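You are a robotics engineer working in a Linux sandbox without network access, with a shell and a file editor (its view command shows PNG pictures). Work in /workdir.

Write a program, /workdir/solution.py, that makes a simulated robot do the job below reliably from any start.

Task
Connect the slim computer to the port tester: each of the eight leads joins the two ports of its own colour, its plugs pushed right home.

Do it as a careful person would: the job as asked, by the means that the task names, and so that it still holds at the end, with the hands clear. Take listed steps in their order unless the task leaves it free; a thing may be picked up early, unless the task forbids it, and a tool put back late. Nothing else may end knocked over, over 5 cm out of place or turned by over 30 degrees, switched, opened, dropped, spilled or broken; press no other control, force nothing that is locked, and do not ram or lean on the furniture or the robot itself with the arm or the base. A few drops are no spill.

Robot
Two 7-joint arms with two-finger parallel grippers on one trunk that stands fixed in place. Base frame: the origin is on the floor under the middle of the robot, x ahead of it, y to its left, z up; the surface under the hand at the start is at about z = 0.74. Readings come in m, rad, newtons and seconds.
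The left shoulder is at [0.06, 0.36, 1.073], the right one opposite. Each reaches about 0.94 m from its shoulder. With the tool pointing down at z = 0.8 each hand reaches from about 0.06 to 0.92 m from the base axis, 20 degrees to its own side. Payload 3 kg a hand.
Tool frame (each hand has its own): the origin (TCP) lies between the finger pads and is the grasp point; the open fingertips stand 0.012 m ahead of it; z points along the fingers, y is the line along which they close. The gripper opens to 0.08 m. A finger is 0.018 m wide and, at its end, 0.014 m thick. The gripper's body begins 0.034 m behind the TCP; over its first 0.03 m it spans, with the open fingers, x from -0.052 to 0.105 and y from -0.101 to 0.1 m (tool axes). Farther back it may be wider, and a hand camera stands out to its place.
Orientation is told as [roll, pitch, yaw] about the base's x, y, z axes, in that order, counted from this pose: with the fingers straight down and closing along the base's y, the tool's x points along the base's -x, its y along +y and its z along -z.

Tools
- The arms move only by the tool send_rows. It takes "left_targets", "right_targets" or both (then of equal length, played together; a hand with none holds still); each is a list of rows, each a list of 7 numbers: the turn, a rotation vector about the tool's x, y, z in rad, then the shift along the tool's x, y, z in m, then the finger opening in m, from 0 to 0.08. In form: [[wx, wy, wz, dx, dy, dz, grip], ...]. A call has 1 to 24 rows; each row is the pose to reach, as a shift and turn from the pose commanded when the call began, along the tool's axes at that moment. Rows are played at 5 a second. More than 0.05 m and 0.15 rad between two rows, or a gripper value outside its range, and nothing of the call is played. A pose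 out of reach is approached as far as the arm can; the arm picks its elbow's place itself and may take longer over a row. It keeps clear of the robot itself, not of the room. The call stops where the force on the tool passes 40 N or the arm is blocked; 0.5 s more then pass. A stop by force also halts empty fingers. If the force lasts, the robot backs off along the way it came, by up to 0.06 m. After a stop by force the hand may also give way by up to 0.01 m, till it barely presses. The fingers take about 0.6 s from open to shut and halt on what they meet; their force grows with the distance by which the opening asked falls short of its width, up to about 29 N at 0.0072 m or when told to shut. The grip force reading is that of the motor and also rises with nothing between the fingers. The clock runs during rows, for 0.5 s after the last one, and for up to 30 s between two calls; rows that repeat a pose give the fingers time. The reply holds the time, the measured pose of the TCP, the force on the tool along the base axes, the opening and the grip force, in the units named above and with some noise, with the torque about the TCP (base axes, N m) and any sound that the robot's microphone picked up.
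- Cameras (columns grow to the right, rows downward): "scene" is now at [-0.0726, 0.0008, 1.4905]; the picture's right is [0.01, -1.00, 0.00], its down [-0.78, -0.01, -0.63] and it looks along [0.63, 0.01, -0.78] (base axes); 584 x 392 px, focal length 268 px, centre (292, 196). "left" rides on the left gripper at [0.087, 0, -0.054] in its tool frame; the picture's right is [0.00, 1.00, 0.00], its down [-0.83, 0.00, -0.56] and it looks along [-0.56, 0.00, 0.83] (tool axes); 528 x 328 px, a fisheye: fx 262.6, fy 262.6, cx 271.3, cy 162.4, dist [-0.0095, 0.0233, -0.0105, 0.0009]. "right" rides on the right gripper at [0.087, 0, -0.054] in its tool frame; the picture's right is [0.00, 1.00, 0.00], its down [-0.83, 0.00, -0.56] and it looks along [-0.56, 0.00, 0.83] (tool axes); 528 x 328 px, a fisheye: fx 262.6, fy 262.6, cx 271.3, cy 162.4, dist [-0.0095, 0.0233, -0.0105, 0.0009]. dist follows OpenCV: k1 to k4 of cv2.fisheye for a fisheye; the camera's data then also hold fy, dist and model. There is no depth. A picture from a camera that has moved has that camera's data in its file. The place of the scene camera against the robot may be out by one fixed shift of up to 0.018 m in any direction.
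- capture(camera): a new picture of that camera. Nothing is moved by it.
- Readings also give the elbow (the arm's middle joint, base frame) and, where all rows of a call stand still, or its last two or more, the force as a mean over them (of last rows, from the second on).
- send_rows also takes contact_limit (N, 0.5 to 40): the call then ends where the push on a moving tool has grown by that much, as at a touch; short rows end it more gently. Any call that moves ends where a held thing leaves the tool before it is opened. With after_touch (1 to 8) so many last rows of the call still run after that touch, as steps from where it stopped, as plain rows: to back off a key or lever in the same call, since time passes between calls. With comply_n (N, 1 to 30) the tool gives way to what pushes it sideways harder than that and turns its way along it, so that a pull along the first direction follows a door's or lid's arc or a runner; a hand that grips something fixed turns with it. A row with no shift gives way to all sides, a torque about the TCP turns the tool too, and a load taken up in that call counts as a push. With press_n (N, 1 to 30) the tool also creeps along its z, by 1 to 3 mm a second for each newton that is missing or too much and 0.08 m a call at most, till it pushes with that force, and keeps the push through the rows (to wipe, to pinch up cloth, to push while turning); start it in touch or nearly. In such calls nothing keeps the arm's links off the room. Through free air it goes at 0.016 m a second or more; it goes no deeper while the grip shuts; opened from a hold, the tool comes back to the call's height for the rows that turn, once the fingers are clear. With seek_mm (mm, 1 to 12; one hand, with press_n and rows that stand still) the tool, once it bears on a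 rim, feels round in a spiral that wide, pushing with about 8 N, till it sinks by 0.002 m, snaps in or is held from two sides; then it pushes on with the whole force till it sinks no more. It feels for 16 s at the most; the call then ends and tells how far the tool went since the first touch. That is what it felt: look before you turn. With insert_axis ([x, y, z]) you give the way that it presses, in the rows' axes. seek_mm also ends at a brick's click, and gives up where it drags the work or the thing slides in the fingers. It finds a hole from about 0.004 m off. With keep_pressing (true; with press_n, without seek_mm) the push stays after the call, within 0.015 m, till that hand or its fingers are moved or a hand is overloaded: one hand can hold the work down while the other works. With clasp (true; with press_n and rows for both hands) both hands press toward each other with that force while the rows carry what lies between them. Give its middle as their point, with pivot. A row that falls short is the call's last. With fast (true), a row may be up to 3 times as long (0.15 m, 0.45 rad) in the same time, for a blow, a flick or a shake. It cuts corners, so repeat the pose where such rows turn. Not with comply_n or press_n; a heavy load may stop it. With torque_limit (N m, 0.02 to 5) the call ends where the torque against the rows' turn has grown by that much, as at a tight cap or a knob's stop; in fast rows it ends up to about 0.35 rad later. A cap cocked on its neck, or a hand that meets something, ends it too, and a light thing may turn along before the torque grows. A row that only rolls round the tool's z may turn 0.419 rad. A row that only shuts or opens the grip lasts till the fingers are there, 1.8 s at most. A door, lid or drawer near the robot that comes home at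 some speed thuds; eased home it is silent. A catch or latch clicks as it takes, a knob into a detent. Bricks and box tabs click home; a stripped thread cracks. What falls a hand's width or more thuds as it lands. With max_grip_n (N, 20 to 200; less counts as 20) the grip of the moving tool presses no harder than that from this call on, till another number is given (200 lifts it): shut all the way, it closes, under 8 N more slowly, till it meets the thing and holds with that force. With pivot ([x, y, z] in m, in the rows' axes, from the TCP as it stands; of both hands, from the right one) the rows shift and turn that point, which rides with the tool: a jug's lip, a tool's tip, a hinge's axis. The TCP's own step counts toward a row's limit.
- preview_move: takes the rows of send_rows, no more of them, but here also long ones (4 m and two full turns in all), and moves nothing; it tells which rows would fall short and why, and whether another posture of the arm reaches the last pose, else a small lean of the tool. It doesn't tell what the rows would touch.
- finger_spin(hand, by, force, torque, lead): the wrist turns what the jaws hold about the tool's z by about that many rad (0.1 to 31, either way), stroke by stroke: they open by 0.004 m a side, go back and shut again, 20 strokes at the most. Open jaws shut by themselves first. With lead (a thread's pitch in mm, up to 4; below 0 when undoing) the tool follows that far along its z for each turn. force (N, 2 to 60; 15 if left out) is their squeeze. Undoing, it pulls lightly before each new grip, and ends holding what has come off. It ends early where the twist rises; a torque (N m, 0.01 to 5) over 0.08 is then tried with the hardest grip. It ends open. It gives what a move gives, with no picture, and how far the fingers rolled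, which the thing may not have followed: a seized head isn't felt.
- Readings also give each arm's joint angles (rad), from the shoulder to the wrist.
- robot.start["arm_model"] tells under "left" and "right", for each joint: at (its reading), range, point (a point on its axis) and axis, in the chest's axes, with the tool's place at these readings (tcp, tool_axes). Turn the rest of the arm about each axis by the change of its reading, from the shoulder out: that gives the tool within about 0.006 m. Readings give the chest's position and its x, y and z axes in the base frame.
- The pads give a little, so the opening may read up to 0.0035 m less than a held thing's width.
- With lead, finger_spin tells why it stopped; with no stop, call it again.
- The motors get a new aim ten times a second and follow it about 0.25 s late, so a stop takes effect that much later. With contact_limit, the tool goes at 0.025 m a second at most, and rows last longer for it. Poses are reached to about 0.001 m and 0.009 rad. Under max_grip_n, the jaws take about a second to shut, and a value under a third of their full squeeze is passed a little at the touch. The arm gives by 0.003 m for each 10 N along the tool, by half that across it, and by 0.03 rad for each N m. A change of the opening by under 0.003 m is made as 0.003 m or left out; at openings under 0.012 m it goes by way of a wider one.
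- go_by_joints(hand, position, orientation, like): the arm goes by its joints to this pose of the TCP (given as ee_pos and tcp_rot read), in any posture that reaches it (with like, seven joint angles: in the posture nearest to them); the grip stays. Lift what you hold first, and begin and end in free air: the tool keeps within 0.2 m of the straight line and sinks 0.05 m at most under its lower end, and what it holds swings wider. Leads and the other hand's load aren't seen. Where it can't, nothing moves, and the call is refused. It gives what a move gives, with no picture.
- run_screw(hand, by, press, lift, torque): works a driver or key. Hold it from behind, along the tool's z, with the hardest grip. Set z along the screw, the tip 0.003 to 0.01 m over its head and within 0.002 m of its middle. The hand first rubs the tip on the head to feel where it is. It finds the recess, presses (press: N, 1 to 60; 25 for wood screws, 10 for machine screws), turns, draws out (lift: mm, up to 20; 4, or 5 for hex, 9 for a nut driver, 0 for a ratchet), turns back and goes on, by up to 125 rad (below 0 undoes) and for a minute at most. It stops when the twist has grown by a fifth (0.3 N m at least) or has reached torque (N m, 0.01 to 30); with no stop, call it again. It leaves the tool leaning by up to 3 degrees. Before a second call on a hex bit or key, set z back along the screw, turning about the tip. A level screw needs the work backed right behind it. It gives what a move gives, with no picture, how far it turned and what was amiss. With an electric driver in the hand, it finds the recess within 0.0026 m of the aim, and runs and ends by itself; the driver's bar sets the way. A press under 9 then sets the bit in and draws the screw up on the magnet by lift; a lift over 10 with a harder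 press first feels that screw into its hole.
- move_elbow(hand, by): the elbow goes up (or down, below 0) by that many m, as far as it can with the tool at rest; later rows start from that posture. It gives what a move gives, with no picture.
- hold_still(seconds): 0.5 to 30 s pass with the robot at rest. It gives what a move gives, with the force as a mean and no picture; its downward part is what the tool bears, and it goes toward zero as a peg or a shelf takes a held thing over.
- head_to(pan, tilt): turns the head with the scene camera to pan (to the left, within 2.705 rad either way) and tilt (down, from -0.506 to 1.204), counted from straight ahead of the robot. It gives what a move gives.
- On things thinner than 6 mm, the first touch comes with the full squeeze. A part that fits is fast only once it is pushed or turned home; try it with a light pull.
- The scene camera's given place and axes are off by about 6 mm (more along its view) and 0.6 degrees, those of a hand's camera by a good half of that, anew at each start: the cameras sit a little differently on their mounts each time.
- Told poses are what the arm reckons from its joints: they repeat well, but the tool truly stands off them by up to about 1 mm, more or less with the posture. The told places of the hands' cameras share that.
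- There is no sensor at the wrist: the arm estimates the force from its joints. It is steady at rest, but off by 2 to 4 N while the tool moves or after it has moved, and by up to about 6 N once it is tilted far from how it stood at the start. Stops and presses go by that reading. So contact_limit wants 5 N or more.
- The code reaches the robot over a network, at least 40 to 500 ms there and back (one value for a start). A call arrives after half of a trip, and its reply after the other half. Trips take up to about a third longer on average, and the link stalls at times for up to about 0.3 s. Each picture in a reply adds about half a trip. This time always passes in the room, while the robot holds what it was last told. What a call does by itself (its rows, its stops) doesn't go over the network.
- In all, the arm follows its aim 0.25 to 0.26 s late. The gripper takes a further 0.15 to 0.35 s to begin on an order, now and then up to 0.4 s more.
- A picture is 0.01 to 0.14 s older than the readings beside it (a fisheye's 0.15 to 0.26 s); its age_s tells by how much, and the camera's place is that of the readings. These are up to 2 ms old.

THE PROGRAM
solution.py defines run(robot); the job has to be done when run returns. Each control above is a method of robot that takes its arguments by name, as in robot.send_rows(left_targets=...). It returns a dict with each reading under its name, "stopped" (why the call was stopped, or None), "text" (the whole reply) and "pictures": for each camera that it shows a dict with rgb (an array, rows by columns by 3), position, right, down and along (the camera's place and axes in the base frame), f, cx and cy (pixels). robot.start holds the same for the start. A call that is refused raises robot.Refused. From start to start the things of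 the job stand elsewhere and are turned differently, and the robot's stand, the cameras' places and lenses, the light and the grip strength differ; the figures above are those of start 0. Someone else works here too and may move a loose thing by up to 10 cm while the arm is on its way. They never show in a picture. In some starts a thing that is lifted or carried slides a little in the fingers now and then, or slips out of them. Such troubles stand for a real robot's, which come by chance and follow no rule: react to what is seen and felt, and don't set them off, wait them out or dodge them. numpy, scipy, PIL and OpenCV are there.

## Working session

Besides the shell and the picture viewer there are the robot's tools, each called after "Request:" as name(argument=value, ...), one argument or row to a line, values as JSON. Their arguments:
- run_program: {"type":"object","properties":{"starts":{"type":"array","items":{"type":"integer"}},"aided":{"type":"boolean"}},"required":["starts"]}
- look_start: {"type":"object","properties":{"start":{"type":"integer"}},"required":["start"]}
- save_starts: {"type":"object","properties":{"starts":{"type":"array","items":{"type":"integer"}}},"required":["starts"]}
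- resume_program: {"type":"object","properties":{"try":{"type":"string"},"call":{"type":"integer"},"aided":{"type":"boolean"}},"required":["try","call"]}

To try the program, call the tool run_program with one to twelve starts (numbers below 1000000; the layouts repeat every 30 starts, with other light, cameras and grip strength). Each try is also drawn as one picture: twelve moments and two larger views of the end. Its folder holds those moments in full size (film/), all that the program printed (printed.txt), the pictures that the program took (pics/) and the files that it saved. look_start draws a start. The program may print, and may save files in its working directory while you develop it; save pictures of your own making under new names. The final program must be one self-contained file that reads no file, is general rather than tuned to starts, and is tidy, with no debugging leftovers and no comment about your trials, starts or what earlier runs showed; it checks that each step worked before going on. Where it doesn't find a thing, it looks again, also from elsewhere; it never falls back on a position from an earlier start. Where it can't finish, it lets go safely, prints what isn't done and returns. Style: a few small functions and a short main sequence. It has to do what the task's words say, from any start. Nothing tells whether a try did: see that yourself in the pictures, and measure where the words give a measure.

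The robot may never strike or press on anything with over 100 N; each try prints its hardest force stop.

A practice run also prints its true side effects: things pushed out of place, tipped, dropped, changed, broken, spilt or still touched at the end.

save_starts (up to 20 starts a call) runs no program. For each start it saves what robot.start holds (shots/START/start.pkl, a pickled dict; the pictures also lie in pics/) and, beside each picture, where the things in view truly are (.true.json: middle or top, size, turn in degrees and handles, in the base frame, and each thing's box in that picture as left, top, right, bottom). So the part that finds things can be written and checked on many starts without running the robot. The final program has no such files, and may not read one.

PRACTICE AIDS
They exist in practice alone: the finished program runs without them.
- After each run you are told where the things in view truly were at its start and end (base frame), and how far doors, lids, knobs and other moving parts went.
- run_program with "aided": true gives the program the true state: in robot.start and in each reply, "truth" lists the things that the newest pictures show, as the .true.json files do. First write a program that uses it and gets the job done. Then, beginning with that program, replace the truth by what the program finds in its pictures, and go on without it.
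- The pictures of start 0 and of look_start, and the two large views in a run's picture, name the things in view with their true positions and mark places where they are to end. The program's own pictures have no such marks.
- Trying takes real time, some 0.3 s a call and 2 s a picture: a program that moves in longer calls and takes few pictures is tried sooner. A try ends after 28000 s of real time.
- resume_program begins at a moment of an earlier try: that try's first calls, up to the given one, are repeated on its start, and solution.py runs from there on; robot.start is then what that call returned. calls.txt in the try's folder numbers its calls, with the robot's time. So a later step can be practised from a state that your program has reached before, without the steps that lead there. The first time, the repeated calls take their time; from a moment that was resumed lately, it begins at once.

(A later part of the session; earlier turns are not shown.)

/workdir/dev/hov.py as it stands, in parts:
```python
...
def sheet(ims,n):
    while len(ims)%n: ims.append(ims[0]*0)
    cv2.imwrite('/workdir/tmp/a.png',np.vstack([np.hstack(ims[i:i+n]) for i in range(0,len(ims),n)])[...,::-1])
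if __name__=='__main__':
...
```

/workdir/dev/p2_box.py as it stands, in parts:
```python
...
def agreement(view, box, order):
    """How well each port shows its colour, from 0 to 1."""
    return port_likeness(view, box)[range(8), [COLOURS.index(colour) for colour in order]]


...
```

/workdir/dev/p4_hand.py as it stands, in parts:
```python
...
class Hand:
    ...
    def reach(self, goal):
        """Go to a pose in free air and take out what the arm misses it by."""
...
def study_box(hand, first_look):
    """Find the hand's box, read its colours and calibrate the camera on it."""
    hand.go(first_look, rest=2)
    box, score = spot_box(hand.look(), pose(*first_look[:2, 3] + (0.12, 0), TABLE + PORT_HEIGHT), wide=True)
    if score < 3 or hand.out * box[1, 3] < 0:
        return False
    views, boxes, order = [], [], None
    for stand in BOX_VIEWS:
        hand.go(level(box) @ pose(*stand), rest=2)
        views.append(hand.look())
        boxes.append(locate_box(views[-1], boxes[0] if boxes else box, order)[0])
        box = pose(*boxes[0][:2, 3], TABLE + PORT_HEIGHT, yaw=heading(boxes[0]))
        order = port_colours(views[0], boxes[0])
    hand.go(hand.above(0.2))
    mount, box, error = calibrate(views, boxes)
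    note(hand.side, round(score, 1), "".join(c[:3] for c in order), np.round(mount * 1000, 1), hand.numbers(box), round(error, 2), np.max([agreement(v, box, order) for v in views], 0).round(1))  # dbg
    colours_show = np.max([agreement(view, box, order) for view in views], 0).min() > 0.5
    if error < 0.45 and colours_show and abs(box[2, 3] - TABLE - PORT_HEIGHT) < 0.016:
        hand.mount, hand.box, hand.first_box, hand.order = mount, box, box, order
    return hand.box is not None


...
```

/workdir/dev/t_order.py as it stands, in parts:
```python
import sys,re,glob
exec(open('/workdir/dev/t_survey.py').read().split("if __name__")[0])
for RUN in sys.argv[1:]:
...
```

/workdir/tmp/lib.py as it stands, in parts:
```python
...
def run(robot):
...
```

```bash
cd /workdir; cat > tmp/e1.py <<'EOF'
import sys; sys.path.insert(0,'/workdir/dev'); from ed import *
sub('p4_hand.py', '''    colours_show = np.max([agreement(view, box, order) for view in views], 0).min() > 0.5
    if error < 0.45 and colours_show and abs(''', '''    if error < 0.45 and agreement(views[0], box, order).mean() > 0.6 and abs(''')
EOF
python3 tmp/e1.py; cat > dev/j.sh <<'EOF'
#!/bin/bash
cd /workdir; python3 dev/jobs.py "$@" | grep -v -E "^ +[0-9]+ (table|overlap)" | sed -E 's/stopped in row /stop/g; s/ \((left|right) hand\)//g; s/: the force on the tool changed by as m[a-z ]*/ soft/g; s/: the force on the tool passed its l[a-z ]*/ HARD/g; s/hand out of reach[^>]*/far/g; s/: the held thing left the t[^>]*/ LOST/g; s/^( +[0-9]+ (left|right) [0-9.]+ [a-z]+) \[[^]]*\]/\1/' | cut -c1-${W:-250}
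EOF
chmod +x dev/j.sh; dev/j.sh 037_start120 037_start126 037_start127 037_start129 | awk '/^==/{p=0; print} /DROPPED/{p=1} p'
```

```text
== 037_start120
   297 DROPPED left red (2, True)
309 p72 Lred rake 4.5: fit0.89 rake dn1.1 len0.067
331 p80 Lred tug 4.74: <stop12 soft> tug 0.0032
350 p86 Lred insert 1.01: fit0.78 roll0.3 up[3.3, 3.1] insert(1.01 b39) r6.2 w6.2 e3.8/-0.049! regrip 0.0218 regrip2 0.0218 r6.0 w6.0 e0.8/0.038! regrip 0.0192 regrip2 0.0104 r6.2 w6.2 e-0.3/-0.001 OK1.0
432 p99 Lpin insert 0.0: fit0.78 insert(0.0 b21) w8.8
442 p101 Rpin insert 0.0: fit0.8 insert(0.0 b21) w8.8 e0.1/0.034 OK0.7 e0.1/-0.054 OK0.8
499 p109 Lyel insert 1.39: fit0.82 insert(1.12 b27) dn2.4
524 p117 Lbla insert 0.21: fit0.87 insert(0.21 b41) r6.0 w6.0
536 p119 Rbla insert 0.0: fit0.86 insert(0.0 b25) w10.8 <thud>
   550 DROPPED left black (4, False)
 e-0.1/-0.039 OK1.5
578 p127 Lbla rake 1.3: fit0.87 up[-0.7, 3.5] rake dn1.6 len0.084
599 p135 Lbla rake 2.1: fit0.88 rake len0.072 <stop7 soft>
620 p143 Lbla rake 2.4: fit0.88 up[-0.6, 3.5] rake len0.059
648 p155 Lbla insert 1.01: fit0.87 up[0.2, 3.3] insert(1.01 b41) r6.0 w6.0 e0.2/-0.063 OK-1.8
683 p162 Lwhi insert 0.21: fit0.85 roll0.2 insert(0.21 b39) r6.0 w6.0
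695 p164 Rwhi insert 0.0: fit0.88 insert(0.0 b23) w15.2 e-0.3/-0.005 OK0.3 <thud>
   725 DROPPED right white (5, True)
736 p172 Rwhi tug 4.33: <stop12 soft> tug 0.003
761 p182 Rwhi insert 0.8: fit0.85 roll1.6 move(1.2 b23) w8.4 put <thud>
784 p189 Rwhi insert 0.8: fit0.85 up[1.5, 13.5] move(2.03 b17) w15.2 <stop4 soft> put
805 p195 Rwhi insert 0.8: fit0.88 up[0.5, 7.2] insert(0.8 b22) w15.2 e-2.4/0.043 ~ OK0.8
843 p202 Lyel move 2.27: fit0.79 move(2.73 b24) <stop7 soft> dn3.6
865 p210 Lyel insert 2.86: fit0.83 insert(2.33 b36) <stop7 soft> dn4.9
890 p218 Lyel insert 3.11: fit0.87 insert(2.81 b36) dn2.0 r6.4 w6.4
902 p220 Ryel insert 0.21: fit0.87 insert(0.23 b36) r6.0 w6.0 e6.4/0.005 e0.6/0.017 OK-0.1 <stop5 LOST>
961 p232 Lyel move 3.0: fit0.76 roll0.2 up[4.8, 6.2] move(3.0 b20) w14.4 put <pop, pop> BOXl130[-29.4, -29.8, -0.1, 238.6] BOXr134[-0.8, 2.3, -0.1, -8.1]
   992 shows white 0.0045 0.78
   992 shows black 0.0045 0.52
   995 shows black 0.0045 0.0
   995 shows black 0.02 0.0
1008 p252 Rbla tug 2.82: tug 0.0032
1036 p262 Lyel tug 6.33: <stop12 soft> tug 0.003
1054 p268 Rbla insert 0.8: fit0.87 insert(0.8 b25) w10.8 e0.6/-0.048 OK0.7
1090 p275 Lyel insert 2.61: fit0.86 insert(2.61 b36) r5.8 w5.8 e0.5/0.009 x-14.0 x-14.0 x-13.9 OK-0.7
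1153 p285 Lgre move 1.35: fit0.81 move(1.35 b6) w8.8 put
1175 p291 Lgre insert 0.0: fit0.81 insert(0.0 b21) w8.8
1185 p293 Rgre insert 0.0: fit0.82 insert(0.0 b21) w8.8 e-0.9/-0.0 OK0.5 <thud>
   1220 DROPPED right green (7, True)
1232 p301 Rgre tug 3.38: tug 0.0028
1252 p307 Rgre insert 0.8: fit0.82 insert(0.93 b21) w8.6 e0.4/-0.031 OK-0.1
   1291 shows white 0.0045 0.8
   1291 shows black 0.0045 0.36
== 037_start126
   262 DROPPED left orange (2, True)
273 p68 Lora insert 1.8: NOWAY
287 p74 Lora insert 2.6: NOWAY
301 p80 Lora insert 3.4: NOWAY
315 p86 Lora rake 12.8: <left far> fit0.81 up[7.5, 18.2] NOWAY <left far>
330 p92 Lora tug 4.94: <stop12 soft> tug 0.0031 <stop19 soft>
350 p99 Lora tug 5.93: tug 0.0028
369 p105 Lora tug 4.66: tug 0.0028
388 p111 Lora insert 5.15: fit0.81 up[-0.0, 6.0] move(4.93 b6) w9.0 <stop4 soft> put
414 p117 Lora insert 4.0: fit0.73 up[6.5, 4.3] insert(4.0 b21) w8.7 e0.4/-0.137 OK0.9
452 p124 Rbla insert 0.12: fit0.86 insert(0.0 b25) w10.6
462 p126 Lbla insert 0.09: fit0.86 insert(0.48 b25) w10.6 e-0.7/0.025 ~ OK1.0 e-0.5/-0.005 OK0.3
516 p134 Lyel insert 1.89: fit0.86 insert(1.25 b27) w14.3
526 p136 Ryel insert 0.0: fit0.9 insert(0.03 b16) w14.6
   541 DROPPED left yellow (4, False)
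 e-0.9/-0.005 ~ OK0.2
572 p144 Lyel insert 4.73: fit0.83 roll-0.3 up[3.4, 12.6] move(4.26 b22) w0.0 <stop1 HARD>
592 p151 Lyel insert 3.92: fit0.82 roll-0.2 up[2.0, 7.0] insert(3.92 b26) <stop7 soft> dn5.5 <pop>
   615 shows blue 0.0045 0.0
   615 shows blue 0.02 0.0
632 p169 Lblu tug 4.94: tug 0.0031
659 p179 Lyel insert 1.66: fit0.82 roll0.3 up[2.0, 4.6] insert(1.79 b27) w18.2 regrip 0.019 regrip2 0.019 w18.5 regrip 0.0185 regrip2 0.0185 w17.9 <stop4 soft> put
721 p192 Lblu insert 1.89: fit0.58 roll1.8 NOWAY
741 p202 Lblu insert 2.6: fit0.58 roll1.8 move(2.15 b6) <stop6 soft> dn9.3
769 p214 Lblu insert 2.6: fit0.53 roll0.2 up[2.5, 4.5] move(3.8 b23) dn1.4 w17.4 <stop4 soft> put <pop> BOXl13[-25.7, -129.5, 1.0, -320.2] BOXr3[-196.3, -141.1, 2.0, -413.9] BOXl13[-133.5, 19.8, -1.2, 264.5] BOXr4[-194.0, -142.4, 2.8, -340.0] BOXl5[-
   1087 Not plugged in on the left: red, blue, white, yellow, pink
   1087 Not plugged in on the right: red, white, pink
== 037_start127
   265 DROPPED right green (2, True)
276 p66 Rgre rake 4.3: fit0.82 rake dn2.1 len0.094
297 p74 Rgre rake 5.1: fit0.83 rake dn1.8 len0.099
318 p82 Rgre rake 5.9: fit0.82 rake dn1.8 len0.099
339 p90 Rgre rake 6.7: fit0.83 rake dn2.1 len0.099
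360 p98 Rgre rake 7.5: fit0.82 rake dn1.8 len0.099
381 p106 Rgre rake 8.3: fit0.83 rake dn1.9 len0.099
402 p114 Rgre rake 6.1: fit0.82 rake dn1.9 len0.079
423 p122 Rgre rake 6.9: fit0.82 rake dn2.0 len0.079
445 p130 Rgre rake 7.7: fit0.82 rake dn1.6 len0.079
466 p138 Rgre rake 8.5: fit0.82 rake dn1.7 len0.079
488 p146 Rgre rake 9.3: fit0.83 rake dn1.8 len0.079
509 p154 Rgre rake 10.1: fit0.82 rake dn1.7 len0.079
530 p162 Rgre tug 8.26: tug 0.0027 <stop8 soft> <thud> BOXl128[-4.1, -19.5, -0.4, 92.6]
553 p169 Rgre insert 1.05: fit0.82 insert(0.8 b21) w8.7 e1.3/-0.112 OK2.6
591 p176 Lyel insert 0.0: fit0.88 insert(0.0 b20) w14.1
601 p178 Ryel insert 0.0: fit0.88 insert(0.0 b20) w14.1 e-0.5/-0.001 OK-0.7 e-0.6/-0.001 OK1.2
657 p186 Lbla insert 0.0: fit0.87 insert(0.0 b25) w10.6
666 p188 Rbla insert 0.0: fit0.86 insert(0.0 b25) w10.6 <thud>
   681 DROPPED left black (4, False)
 e-0.5/-0.048 ~ OK2.2
711 p196 Lbla rake 1.3: fit0.88 rake dn1.6 len0.049
732 p204 Lbla rake 2.1: fit0.89 rake dn1.5 len0.059
753 p212 Lbla rake 2.9: fit0.88 rake dn1.6 len0.059
774 p220 Lbla tug 2.98: tug 0.0031 <stop13 soft>
794 p227 Lbla insert 1.0: fit0.87 insert(1.0 b25 p0.34) w10.8 e-0.6/0.007 OK1.3
828 p234 Rred insert 0.81: fit0.84 insert(1.21 b39) r5.5 r5.5 w5.5
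843 p236 Lred insert 0.21: fit0.91 insert(0.21 b39) r5.7 w5.7 e-0.8/0.006 x-7.8 x-7.8 x-7.9 OK0.2 BOXl75[0.4, 0.5, 0.6, 4.1]
   899 DROPPED left red (5, True)
910 p247 Lred tug 4.57: tug 0.0027 <stop6 soft>
937 p258 Lred insert 1.01: fit0.89 roll1.8 move(1.2 b23) w10.5 put <thud>
965 p269 Lred insert 1.01: fit0.85 roll1.7 insert(1.61 b27) w10.5 regrip 0.0193 regrip2 0.0192 r6.0 w6.0 BOXl70[-0.2, -0.1, 0.3, 5.2] e-0.9/0.003 x-7.4 x-7.5 x-7.6 OK2.2
1042 p282 Lpin insert 1.0: fit0.78 insert(1.0 b21) w8.5
1051 p284 Rpin insert 0.0: fit0.8 insert(0.0 b21) w8.5 BOXl81[0.2, -0.1, 0.6, -0.6] e-0.5/-0.01 OK1.2 e0.1/-0.124 OK1.2
1107 p292 Lwhi insert 0.21: fit0.85 insert(0.21 b39) r5.5 r5.5 w5.5
1121 p294 Rwhi insert 0.0: fit0.84 insert(0.0 b23) w15.1 BOXl72[0.4, 0.2, 0.2, -1.2] e-1.1/-0.008 ~ OK1.0 <thud>
   1153 DROPPED right white (7, True)
1171 p306 Rwhi tug 4.46: <stop12 soft> tug 0.0024 <pop> <thud>
   1193 shows white 0.0045 0.0
   1193 shows white 0.02 0.0
1203 p318 Rwhi move 1.2: fit0.7 roll1.3 move(1.2 b23) w8.3 put
1234 p329 Rwhi tug 5.14: tug 0.0025 <stop14 soft>
1258 p336 Lwhi move 1.2: <left far> fit0.61 NOWAY <left far>
1273 p342 Rwhi move 2.0: fit0.83 move(2.0 b23) w15.1 put
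1301 p352 Lwhi move 2.12: <left far> fit0.74 roll1.6 up[1.0, 5.9] move(3.08 b27) w8.3 <stop4 soft> put
1327 p359 Lwhi insert 1.81: fit0.89 up[1.5, 5.1] insert(1.81 b39) r5.5 r5.6 w5.6
1342 p361 Rwhi insert 1.53: fit0.61 roll0.3 up[4.0, 3.6] NOWAY <stop4 soft> put
   1356 Not plugged in on the left: white
   1356 Not plugged in on the right: white
== 037_start129
   263 DROPPED left orange (2, True)
274 p68 Lora insert 1.8: fit0.38 NOWAY
288 p74 Lora tug 3.98: tug 0.0028 <stop13 soft>
307 p81 Lora tug 5.1: tug 0.0
322 p87 Lora tug 8.74: <stop12 soft> tug 0.0028
342 p93 Lora move 3.18: fit0.81 up[-0.5, 5.1] move(3.15 b6) dn1.3 w8.5 put
365 p99 Lora insert 2.72: fit0.82 up[-0.2, 5.4] insert(2.6 b20) w8.6 e-0.3/0.016 OK-0.1
404 p106 Lyel insert 1.32: fit0.87 insert(1.12 b27) dn2.7
429 p114 Lpin insert 0.0: fit0.79 insert(0.0 b21) w8.6
438 p116 Rpin insert 0.0: fit0.8 insert(0.0 b21) w8.6 e-0.6/0.052 ~ x-2.4 ~ x-1.3 x-12.4 x-12.3 ~ x-1.3 e0.2/0.027 OK0.2 regrip 0.0086 regrip2 0.0086 w8.9 e-1.5/-0.033 OK1.0
585 p132 Lwhi insert 0.0: fit0.8 insert(0.0 b23) w15.1
595 p134 Rwhi insert 0.0: fit0.8 up[2.1, 2.4] insert(0.0 b23) w15.1 <thud>
   610 DROPPED left white (4, False)
 e0.7/-0.014 OK-0.2
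639 p142 Lwhi tug 2.66: tug 0.0026
658 p148 Lwhi insert 0.8: fit0.84 insert(0.8 b23) w15.2 e-0.5/-0.029 OK-0.3
692 p155 Lbla insert 0.21: fit0.87 insert(0.21 b41) r5.8 w5.8
703 p157 Rbla insert 0.0: fit0.86 insert(0.0 b25) w10.7 e-0.6/-0.0 OK1.1 <thud>
   735 DROPPED right black (5, True)
747 p165 Rbla tug 4.15: tug 0.0026
767 p171 Rbla move 1.35: fit0.84 up[-0.4, 4.8] move(1.38 b1) w10.9 put
792 p177 Rbla insert 0.8: fit0.88 insert(0.8 b25) w10.6 e-0.0/0.08 OK1.0
826 p184 Lyel insert 2.01: fit0.88 insert(2.01 b36) dn2.7
852 p192 Lblu insert 3.81: fit0.89 insert(3.21 b39) <stop4 soft> dn10.3
878 p200 Lyel move 2.32: fit0.86 move(2.32 b27) <stop7 soft> dn3.0
901 p208 Lyel insert 2.81: fit0.85 insert(2.81 b36) dn1.9 r5.5 r5.6 w5.6
916 p210 Ryel insert 0.21: fit0.89 insert(0.21 b36) r5.9 w5.9 e-0.4/0.009 OK-0.7 e0.2/-0.016 OK-1.3
973 p218 Lblu move 1.3: fit0.89 move(1.33 b19 p0.17) w15.1 put
994 p224 Lblu insert 1.01: fit0.89 insert(1.01 b39) r5.6 w5.6
1005 p226 Rblu insert 0.03: fit0.9 insert(0.03 b19) w15.2 e-1.2/-0.004 OK0.4
   1035 DROPPED right blue (7, True)
1046 p234 Rblu rake 2.65: fit0.4 up[4.8, 8.6] NOWAY
1060 p240 Rblu rake 3.58: fit0.37 up[4.2, 7.4] rake dn3.0 len0.072
1082 p248 Rblu insert 2.97: fit0.26 roll1.6 move(3.18 b1) <stop4 soft> dn15.0
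1105 p256 Rblu insert 2.75: fit0.57 up[5.7, 10.1] insert(2.81 b23) w8.2 regrip 0.0167 regrip2 0.0152 w15.4 e-0.0/0.005 OK-1.1
   1162 shows yellow 0.0045 0.34
```

```bash
cd /workdir; cat > dev/mplans.py <<'EOF'
import sys,cv2,numpy as np
# RUN:key ... ; colour half of survey plans, cropped
f=float(sys.argv[1]); n=int(sys.argv[2]); ims=[]
for a in sys.argv[3:]:
    if ':' in a: run,k=a.split(':')
    else: k=a
    im=cv2.imread(f'runs/{run}/s{int(k):03d}.jpg'); im=im[60:470,90:im.shape[1]//2-90]
    im=cv2.resize(im,None,fx=f,fy=f,interpolation=cv2.INTER_AREA); cv2.putText(im,f'{run[-3:]}:{k}',(5,20),0,.6,(0,255,255),2); ims.append(im)
while len(ims)%n: ims.append(ims[0]*0)
cv2.imwrite('tmp/a.png',np.vstack([np.hstack(ims[i:i+n]) for i in range(0,len(ims),n)]))
EOF
python3 dev/mplans.py 0.65 3 037_start101:125 132 159 037_start126:68 144 169 037_start127:66 196 306 037_start120:72 109 232 037_start129:68 106 234
```

```text
(no output)
```

View /workdir/tmp/a.png

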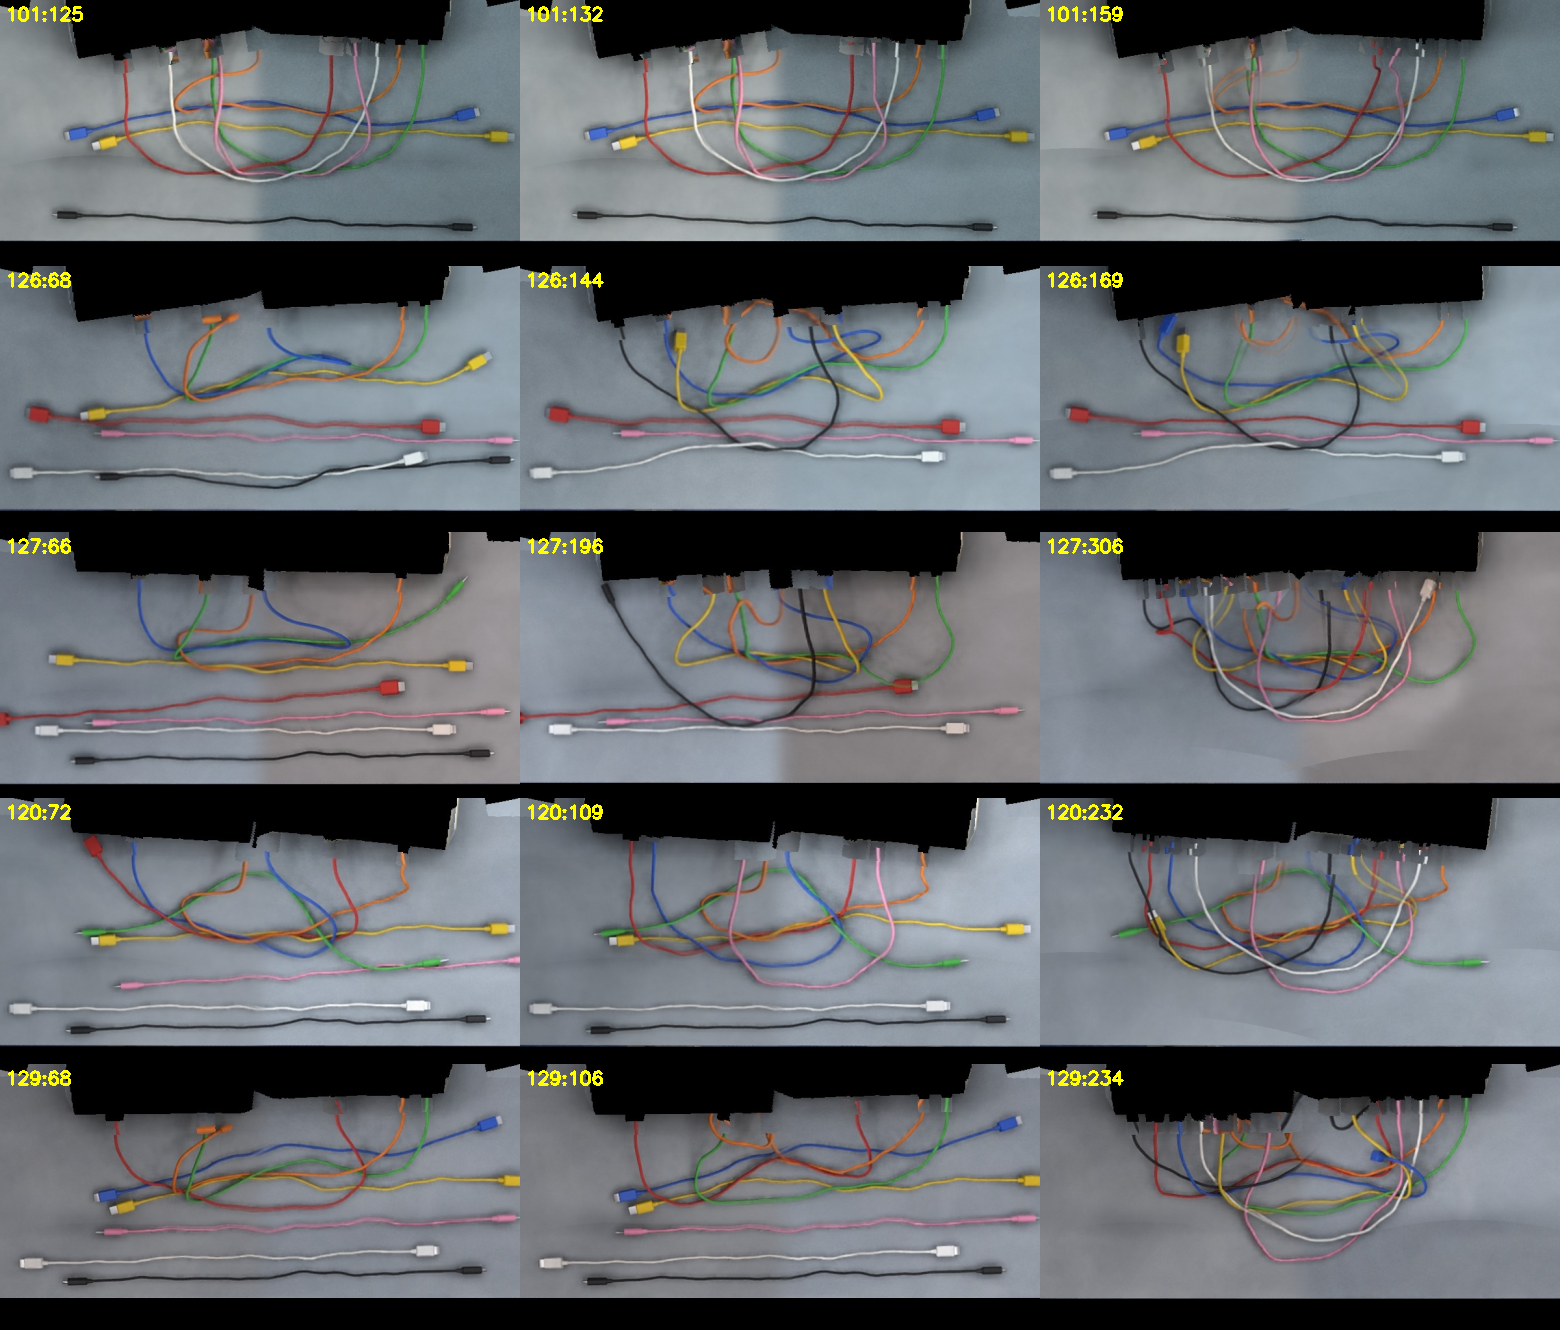

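```bash
cd /workdir && ls dev && wc -l dev/p*.py && cat dev/p1_core.py dev/p2_box.py
```

```text
arm.py
base.py
dbg.py
e1.py
e2.py
e3.py
e4.py
e5.py
e6.py
e7.py
e8.py
e9.py
ecommon.py
ed.py
exp.py
hov.py
j.sh
jobs.py
lg.sh
mk.sh
motion.py
mplans.py
off.py
p1_core.py
p2_box.py
p3_plug.py
p4_hand.py
p5_look.py
p6_ways.py
p7_handle.py
p8_main.py
plans.py
res.sh
sheet.py
t_box.py
t_cal.py
t_edge.py
t_fit.py
t_front.py
t_gap.py
t_held.py
t_home.py
t_hue.py
t_lay.py
t_order.py
t_plan.py
t_plugs.py
t_spot.py
t_study.py
t_survey.py
t_top.py
v0.py
x1.py
x2.py
x3.py
x4.py
x5.py
xres.sh
zoom.py
  178 dev/p1_core.py
  113 dev/p2_box.py
  204 dev/p3_plug.py
  182 dev/p4_hand.py
  102 dev/p5_look.py
  112 dev/p6_ways.py
  242 dev/p7_handle.py
  167 dev/p8_main.py
   13 dev/plans.py
 1313 total
"""Join a computer and a port tester with eight colour-coded leads.

Lengths are in metres and poses are 4 x 4 matrices in the base frame. A box's frame lies in
the middle of its row of ports, x into the box and z up. A plug's frame lies on its shoulder
(where the body meets the metal tip), x toward the tip: when it is home, it is the port's frame.
"""
from collections import Counter, namedtuple

import cv2
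import numpy as np
from scipy.ndimage import gaussian_filter1d, percentile_filter
from scipy.optimize import linear_sum_assignment
from scipy.sparse.csgraph import dijkstra
from scipy.spatial import cKDTree
from scipy.spatial.transform import Rotation

TABLE, ROOM = 0.74, 0.44
PORT_HEIGHT, PORT_PITCH = 0.042, 0.03
BOX_WIDTH, BOX_DEPTH, TOP = 0.266, 0.16, 0.0301
PATCH_SIDE, PATCH_LOW, PATCH_HIGH, TAG_NEAR, TAG_FAR = 0.0136, -0.014, 0.023, 0.0032, 0.0223
RELIEF_WIDTH, CABLE, LEAD, SAG = 0.006, 0.004, 0.56, 1.1e-4
FINGER_THICK, FINGER_WIDE, FINGER_TIP, OPEN = 0.014, 0.018, 0.012, 0.08

Kind = namedtuple("Kind", "tint width height body tip round")
KINDS = {
    "black": Kind((0.34, 0.33, 0.33), 0.012, 0.012, 0.030, 0.010, True),
    "red": Kind((1.34, 0.42, 0.38), 0.020, 0.011, 0.028, 0.009, False),
    "blue": Kind((0.38, 0.63, 1.23), 0.016, 0.009, 0.028, 0.009, False),
    "white": Kind((1.55, 1.49, 1.41), 0.016, 0.009, 0.028, 0.009, False),
    "yellow": Kind((1.62, 1.32, 0.31), 0.015, 0.013, 0.025, 0.014, False),
    "green": Kind((0.58, 1.16, 0.52), 0.010, 0.010, 0.026, 0.014, True),
    "pink": Kind((1.52, 0.98, 1.14), 0.010, 0.010, 0.026, 0.014, True),
    "orange": Kind((1.53, 0.80, 0.32), 0.010, 0.010, 0.026, 0.014, True),
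}
COLOURS = list(KINDS)
FINGERS_DOWN = np.diag([-1.0, 1.0, -1.0, 1.0])


# ---------------------------------------------------------------- geometry

def pose(x=0.0, y=0.0, z=0.0, roll=0.0, pitch=0.0, yaw=0.0):
    m = np.eye(4)
    m[:3, :3] = Rotation.from_euler("xyz", [roll, pitch, yaw]).as_matrix()
    m[:3, 3] = x, y, z
    return m


def twist(change):
    """The pose of a shift (three numbers) and a rotation vector (three more)."""
    m = np.eye(4)
    m[:3, :3] = cv2.Rodrigues(np.array(change[3:], float))[0]
    m[:3, 3] = change[:3]
    return m


def between(a, b):
    """The shift and rotation vector that lead from pose a to pose b, in a's axes."""
    m = np.linalg.inv(a) @ b
    return np.r_[m[:3, 3], Rotation.from_matrix(m[:3, :3]).as_rotvec()]


def place(frame, points):
    return np.asarray(points, float) @ frame[:3, :3].T + frame[:3, 3]


def local(frame, points):
    return (np.asarray(points, float) - frame[:3, 3]) @ frame[:3, :3]


def angles(frame):
    return Rotation.from_matrix(frame[:3, :3]).as_euler("xyz")


def heading(frame):
    return np.arctan2(frame[1, 0], frame[0, 0])


def level(frame):
    return pose(*frame[:3, 3], yaw=heading(frame))


def raised(frame, height):
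    return pose(z=height) @ frame


def apart(a, b):
    """The distance of two frames along the table."""
    return np.linalg.norm(a[:2, 3] - b[:2, 3])


def grid(xs, ys, zs):
    return np.stack(np.meshgrid(xs, ys, zs, indexing="ij"), -1).reshape(-1, 3)


def solve(misfit, spread, start=None, rounds=4):
    """Robust least squares for parameters that are expected within +-spread of zero."""
    spread = np.asarray(spread, float)
    x = np.zeros(len(spread)) if start is None else start / spread
    for _ in range(rounds):
        r = misfit(x * spread)
        slope = np.stack([(misfit((x + e) * spread) - r) * 1e3 for e in np.eye(len(x)) * 1e-3], 1)
        weighted = slope / (1 + (r / 2) ** 2)[:, None]
        x = x - np.linalg.solve(slope.T @ weighted + np.eye(len(x)), weighted.T @ r + x)
    return x * spread


# ---------------------------------------------------------------- pictures

class View:
    """A hand camera's picture; `mount` corrects the told place of the camera."""

    def __init__(self, picture, mount):
        self.lens = picture
        self.rgb = picture["rgb"].astype(np.float32)
        axes = np.array([picture["right"], picture["down"], picture["along"]]).T
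        self.told = pose(*picture["position"])
        self.told[:3, :3] = Rotation.from_matrix(axes).as_matrix()
        self.frame = self.told @ twist(mount)
        self.hidden = np.zeros(self.rgb.shape[:2], np.uint8)

    def project(self, points):
        p, k = local(self.frame, points), self.lens["dist"]
        r = np.hypot(p[..., 0], p[..., 1]) + 1e-12
        t = np.arctan2(r, p[..., 2])
        gain = t * np.polyval([k[3], k[2], k[1], k[0], 1], t * t) / r
        focal, centre = [self.lens["f"], self.lens["fy"]], [self.lens["cx"], self.lens["cy"]]
        return p[..., :2] * gain[..., None] * focal + centre

    def shows(self, pixels):
        height, width = self.rgb.shape[:2]
        u, v = pixels[..., 0], pixels[..., 1]
        inside_lens = np.hypot(u - self.lens["cx"], v - self.lens["cy"]) < 1.03 * self.lens["f"]
        return inside_lens & (u > 2) & (u < width - 3) & (v > 2) & (v < height - 3)

    def hide(self, frame, xs, ys, zs):
        """Mark what a cuboid covers."""
        for low, high in zip(ys[:-1], ys[1:]):
            corners = self.project(place(frame, grid(xs, [low, high], zs)))
            cv2.fillConvexPoly(self.hidden, cv2.convexHull(np.int32(np.round(corners))), 1)

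    def sample(self, pixels):
        rows = pixels.reshape(len(pixels), -1, 2).astype(np.float32)
        return cv2.remap(self.rgb, rows, None, cv2.INTER_CUBIC).reshape(*pixels.shape[:-1], 3)

    def colour_at(self, points):
        return self.sample(self.project(points))


def ramp(value, zero, one):
    return np.clip((value - zero) / (one - zero), 0, 1)


def chroma(rgb):
    """Hue and saturation as the angle and length of a complex number."""
    return np.asarray(rgb, np.float32) @ np.exp(2j * np.pi / 3 * np.arange(3)).astype(np.complex64)


def likeness(rgb, grey):
    """How much each pixel looks like each lead's colour, given the table's grey."""
    seen = rgb / grey
    tints = np.array([kind.tint for kind in KINDS.values()], np.float32)
    shade = np.clip(seen.max(-1, keepdims=True) / 0.9, 0.45, 1)
    share = chroma(seen)[..., None] / chroma(tints) / shade
    like = ramp(abs(np.angle(share)), 0.27, 0.14) * ramp(abs(share), 0.15, 0.75)
    white = np.minimum(KINDS["white"].tint[0], 255 / grey[..., 0]).clip(1.08) - 1
    dull = ramp(abs(chroma(seen)) / (seen.mean(-1) + 0.3), 0.22, 0.14)
    like[..., COLOURS.index("white")] = dull * ramp((seen[..., 0] - 1) / white, 0.25, 0.7)
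    like[..., COLOURS.index("black")] = dull * ramp(seen.mean(-1), 0.62, 0.42)
    return like.astype(np.float32)


def table_grey(rgb):
    """The commonest dull colour among the given pixels."""
    rgb = rgb.reshape(-1, 3)
    dull = rgb[(np.ptp(rgb, axis=1) < 0.3 * rgb.max(1)) & (rgb.max(1) > 45)]
    return np.median(dull, 0) if len(dull) else np.full(3, 128, np.float32)


# ---------------------------------------------------------------- the two boxes

SLOTS = np.array([(0, (3.5 - slot) * PORT_PITCH, 0) for slot in range(8)])
ON_PATCH = grid([0], [-0.009, 0.009], [-0.009, 0.008, 0.018])
ON_TAG = grid([0.008, 0.018], [-0.009, 0.009], [TOP])
OFF_PATCH = np.array([(0, 0, -0.02), (0, 0, 0.027), (0.028, 0, TOP)])
LOOSE_BOX, KNOWN_BOX = [3e-3, 3e-3, 3e-3, 5e-3, 5e-3, 0.02], [3e-3, 3e-3, 1e-3, 3e-3, 1e-3, 0.02]
BOX_VIEWS = [(-0.05, 0, 0.13), (-0.03, 0, 0.06), (-0.06, -0.02, 0.07, 0, 0, 0.7), (-0.06, 0.02, 0.07, 0, 0, -0.7),
             (-0.05, 0, 0.09, 0, -0.4), (-0.06, 0, 0.09, 0.45, -0.1), (-0.06, 0, 0.09, -0.45, -0.1)]


def spot_box(view, near, wide=False):
    """The frame of the row of eight coloured patches near a frame, and how many it matched."""
    grey = table_grey(view.rgb[20:200])
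    like = np.delete(likeness(view.rgb, grey), COLOURS.index("white"), -1)
    like = cv2.GaussianBlur(like, (0, 0), 1.5)
    marks = SLOTS[:, None] + np.vstack([ON_PATCH, ON_TAG, OFF_PATCH])
    weights = np.r_[np.full(10, 1 / 10), np.full(3, -1 / 5)].astype(np.float32)
    for reach, turn, count in [(0.16, 0.28, 73)] * wide + [(0.016, 0.09, 13), (0.004, 0.02, 7)]:
        shifts = grid(np.linspace(-reach, reach, count), np.linspace(-reach, reach, count // 2 + 1), [0])
        best = (-np.inf, near)
        for yaw in np.linspace(-turn, turn, 9):
            frame = near @ pose(yaw=yaw)
            pixels = view.project(place(frame, shifts[:, None, None] + marks))
            u, v = (np.where(view.shows(pixels), pixels[..., i] + 0.5, 0).astype(int) for i in (0, 1))
            score = np.einsum("nspc,p->nsc", like[v, u], weights).max(1).sum(1)
            if score.max() > best[0]:
                best = (score.max(), frame @ pose(*shifts[score.argmax()]))
        near = best[1]
    return near, best[0]


def patch_rims():
    """Points on the borders of the patches on a box's face and top, each with its way out, its way along and a point inside."""
    rims = []
    for corner, up, length in ((np.array([0, 0, PATCH_LOW]), np.array([0, 0, 1]), PATCH_HIGH - PATCH_LOW),
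                               (np.array([TAG_NEAR, 0, TOP]), np.array([1, 0, 0]), TAG_FAR - TAG_NEAR)):
        left, inside = np.array([0, 1, 0]), corner + up * (length - 0.006)
        for side in (1, -1):
            rims += [(corner + side * PATCH_SIDE * left + at * up, side * left, up, inside) for at in np.arange(0.003, length - 0.002, 0.006)]
            rims += [(corner + (side > 0) * length * up + at * left, side * up, left, inside) for at in np.linspace(-0.01, 0.01, 5)]
    return (np.array(rims) + SLOTS[:, None, None] * [[1], [0], [0], [1]]).reshape(-1, 4, 3).transpose(1, 0, 2)


def patch_edges(view, box, reach):
    """Points on the patches' borders (box frame), with the pixel and the normal seen for each."""
    points, outward, along, inside = patch_rims()
    pixels = view.project(place(box, points))
    along = view.project(place(box, points + 1e-3 * along)) - pixels
    normals = along[:, ::-1] * (1, -1) / np.linalg.norm(along, axis=1, keepdims=True)
    normals *= np.sign(((view.project(place(box, points + 1e-3 * outward)) - pixels) * normals).sum(1))[:, None]
    inside = np.median(view.colour_at(place(box, inside[:, None] + grid([0], [-0.008, 0, 0.008], [0]))), 1)
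    steps = np.arange(-reach - 2, reach + 2.1, 0.25)
    profile = view.sample(pixels[:, None] + steps[:, None] * normals[:, None])
    unlike = np.linalg.norm(profile - inside[:, None], axis=2)
    rise = gaussian_filter1d(unlike, 2.5, order=1)
    leaves_patch = unlike[:, :-16] < 0.45 * unlike[:, 16:]
    peak = (rise[:, 8:-8] * leaves_patch * np.exp(-(steps[8:-8] / reach) ** 2)).argmax(1) + 8
    before, top, after = (rise[np.arange(len(peak)), peak + i] for i in (-1, 0, 1))
    offset = steps[peak] + 0.125 * (before - after) / np.minimum(before - 2 * top + after, -1e-6)
    good = view.shows(pixels) & (top > 1.2) & (top >= np.maximum(before, after)) & (abs(offset) < reach)
    return points[good], (pixels + offset[:, None] * normals)[good], normals[good]


def edge_misfit(view, box, edges):
    points, pixels, normals = edges
    return ((view.project(place(box, points)) - pixels) * normals).sum(1) / 0.25


def fit_box(view, box, spread):
    """The box's frame fitted to one view, and how many edge points bear it out."""
    for reach in (6, 3, 2):
        edges = patch_edges(view, box, reach)
        box = box @ twist(solve(lambda x: edge_misfit(view, box @ twist(x), edges) * 2 / reach, spread))
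    return box, int((abs(edge_misfit(view, box, edges)) < 2.5).sum())


def calibrate(views, boxes):
    """The camera's mount and the box's frame that agree with all the views of it."""
    edges = [patch_edges(view, box, 2) for view, box in zip(views, boxes)]
    guess = pose(*boxes[0][:2, 3], TABLE + PORT_HEIGHT, yaw=heading(boxes[0]))

    def misfit(x):
        for view in views:
            view.frame = view.told @ twist(x[:6])
        return np.concatenate([edge_misfit(v, guess @ twist(x[6:]), e) for v, e in zip(views, edges)])

    x = None
    for noise in (60, 20, 6):
        x = solve(lambda x: misfit(x) / noise, [4e-3, 4e-3, 4e-3] + [7e-3] * 3 + [0.01, 0.01, 3e-3, 0.01, 0.02, 0.05], x)
    return x[:6], guess @ twist(x[6:]), np.median(abs(misfit(x))) * 0.25


def port_likeness(view, box):
    """How much the patches of each port look like each colour."""
    rgb = view.colour_at(place(box, SLOTS[:, None] + np.vstack([ON_PATCH, ON_TAG])))
    return likeness(rgb, table_grey(view.rgb[20:200])).mean(1)


def port_colours(view, box):
    return [COLOURS[i] for i in linear_sum_assignment(-port_likeness(view, box))[1]]


def agreement(view, box, order):
    """How well each port shows its colour, from 0 to 1."""
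    return port_likeness(view, box)[range(8), [COLOURS.index(colour) for colour in order]]


def locate_box(view, near, order=None, wide=False):
    """The box's frame and its support, from a rough frame. Colours and edges settle which port is which."""
    near = spot_box(view, near, wide)[0]
    fits = [fit_box(view, near @ pose(y=slots * PORT_PITCH), LOOSE_BOX) for slots in range(-2, 3)]
    return max(fits, key=lambda fit: agreement(view, fit[0], order or port_colours(view, fit[0])).sum() + fit[1] / 50)
```

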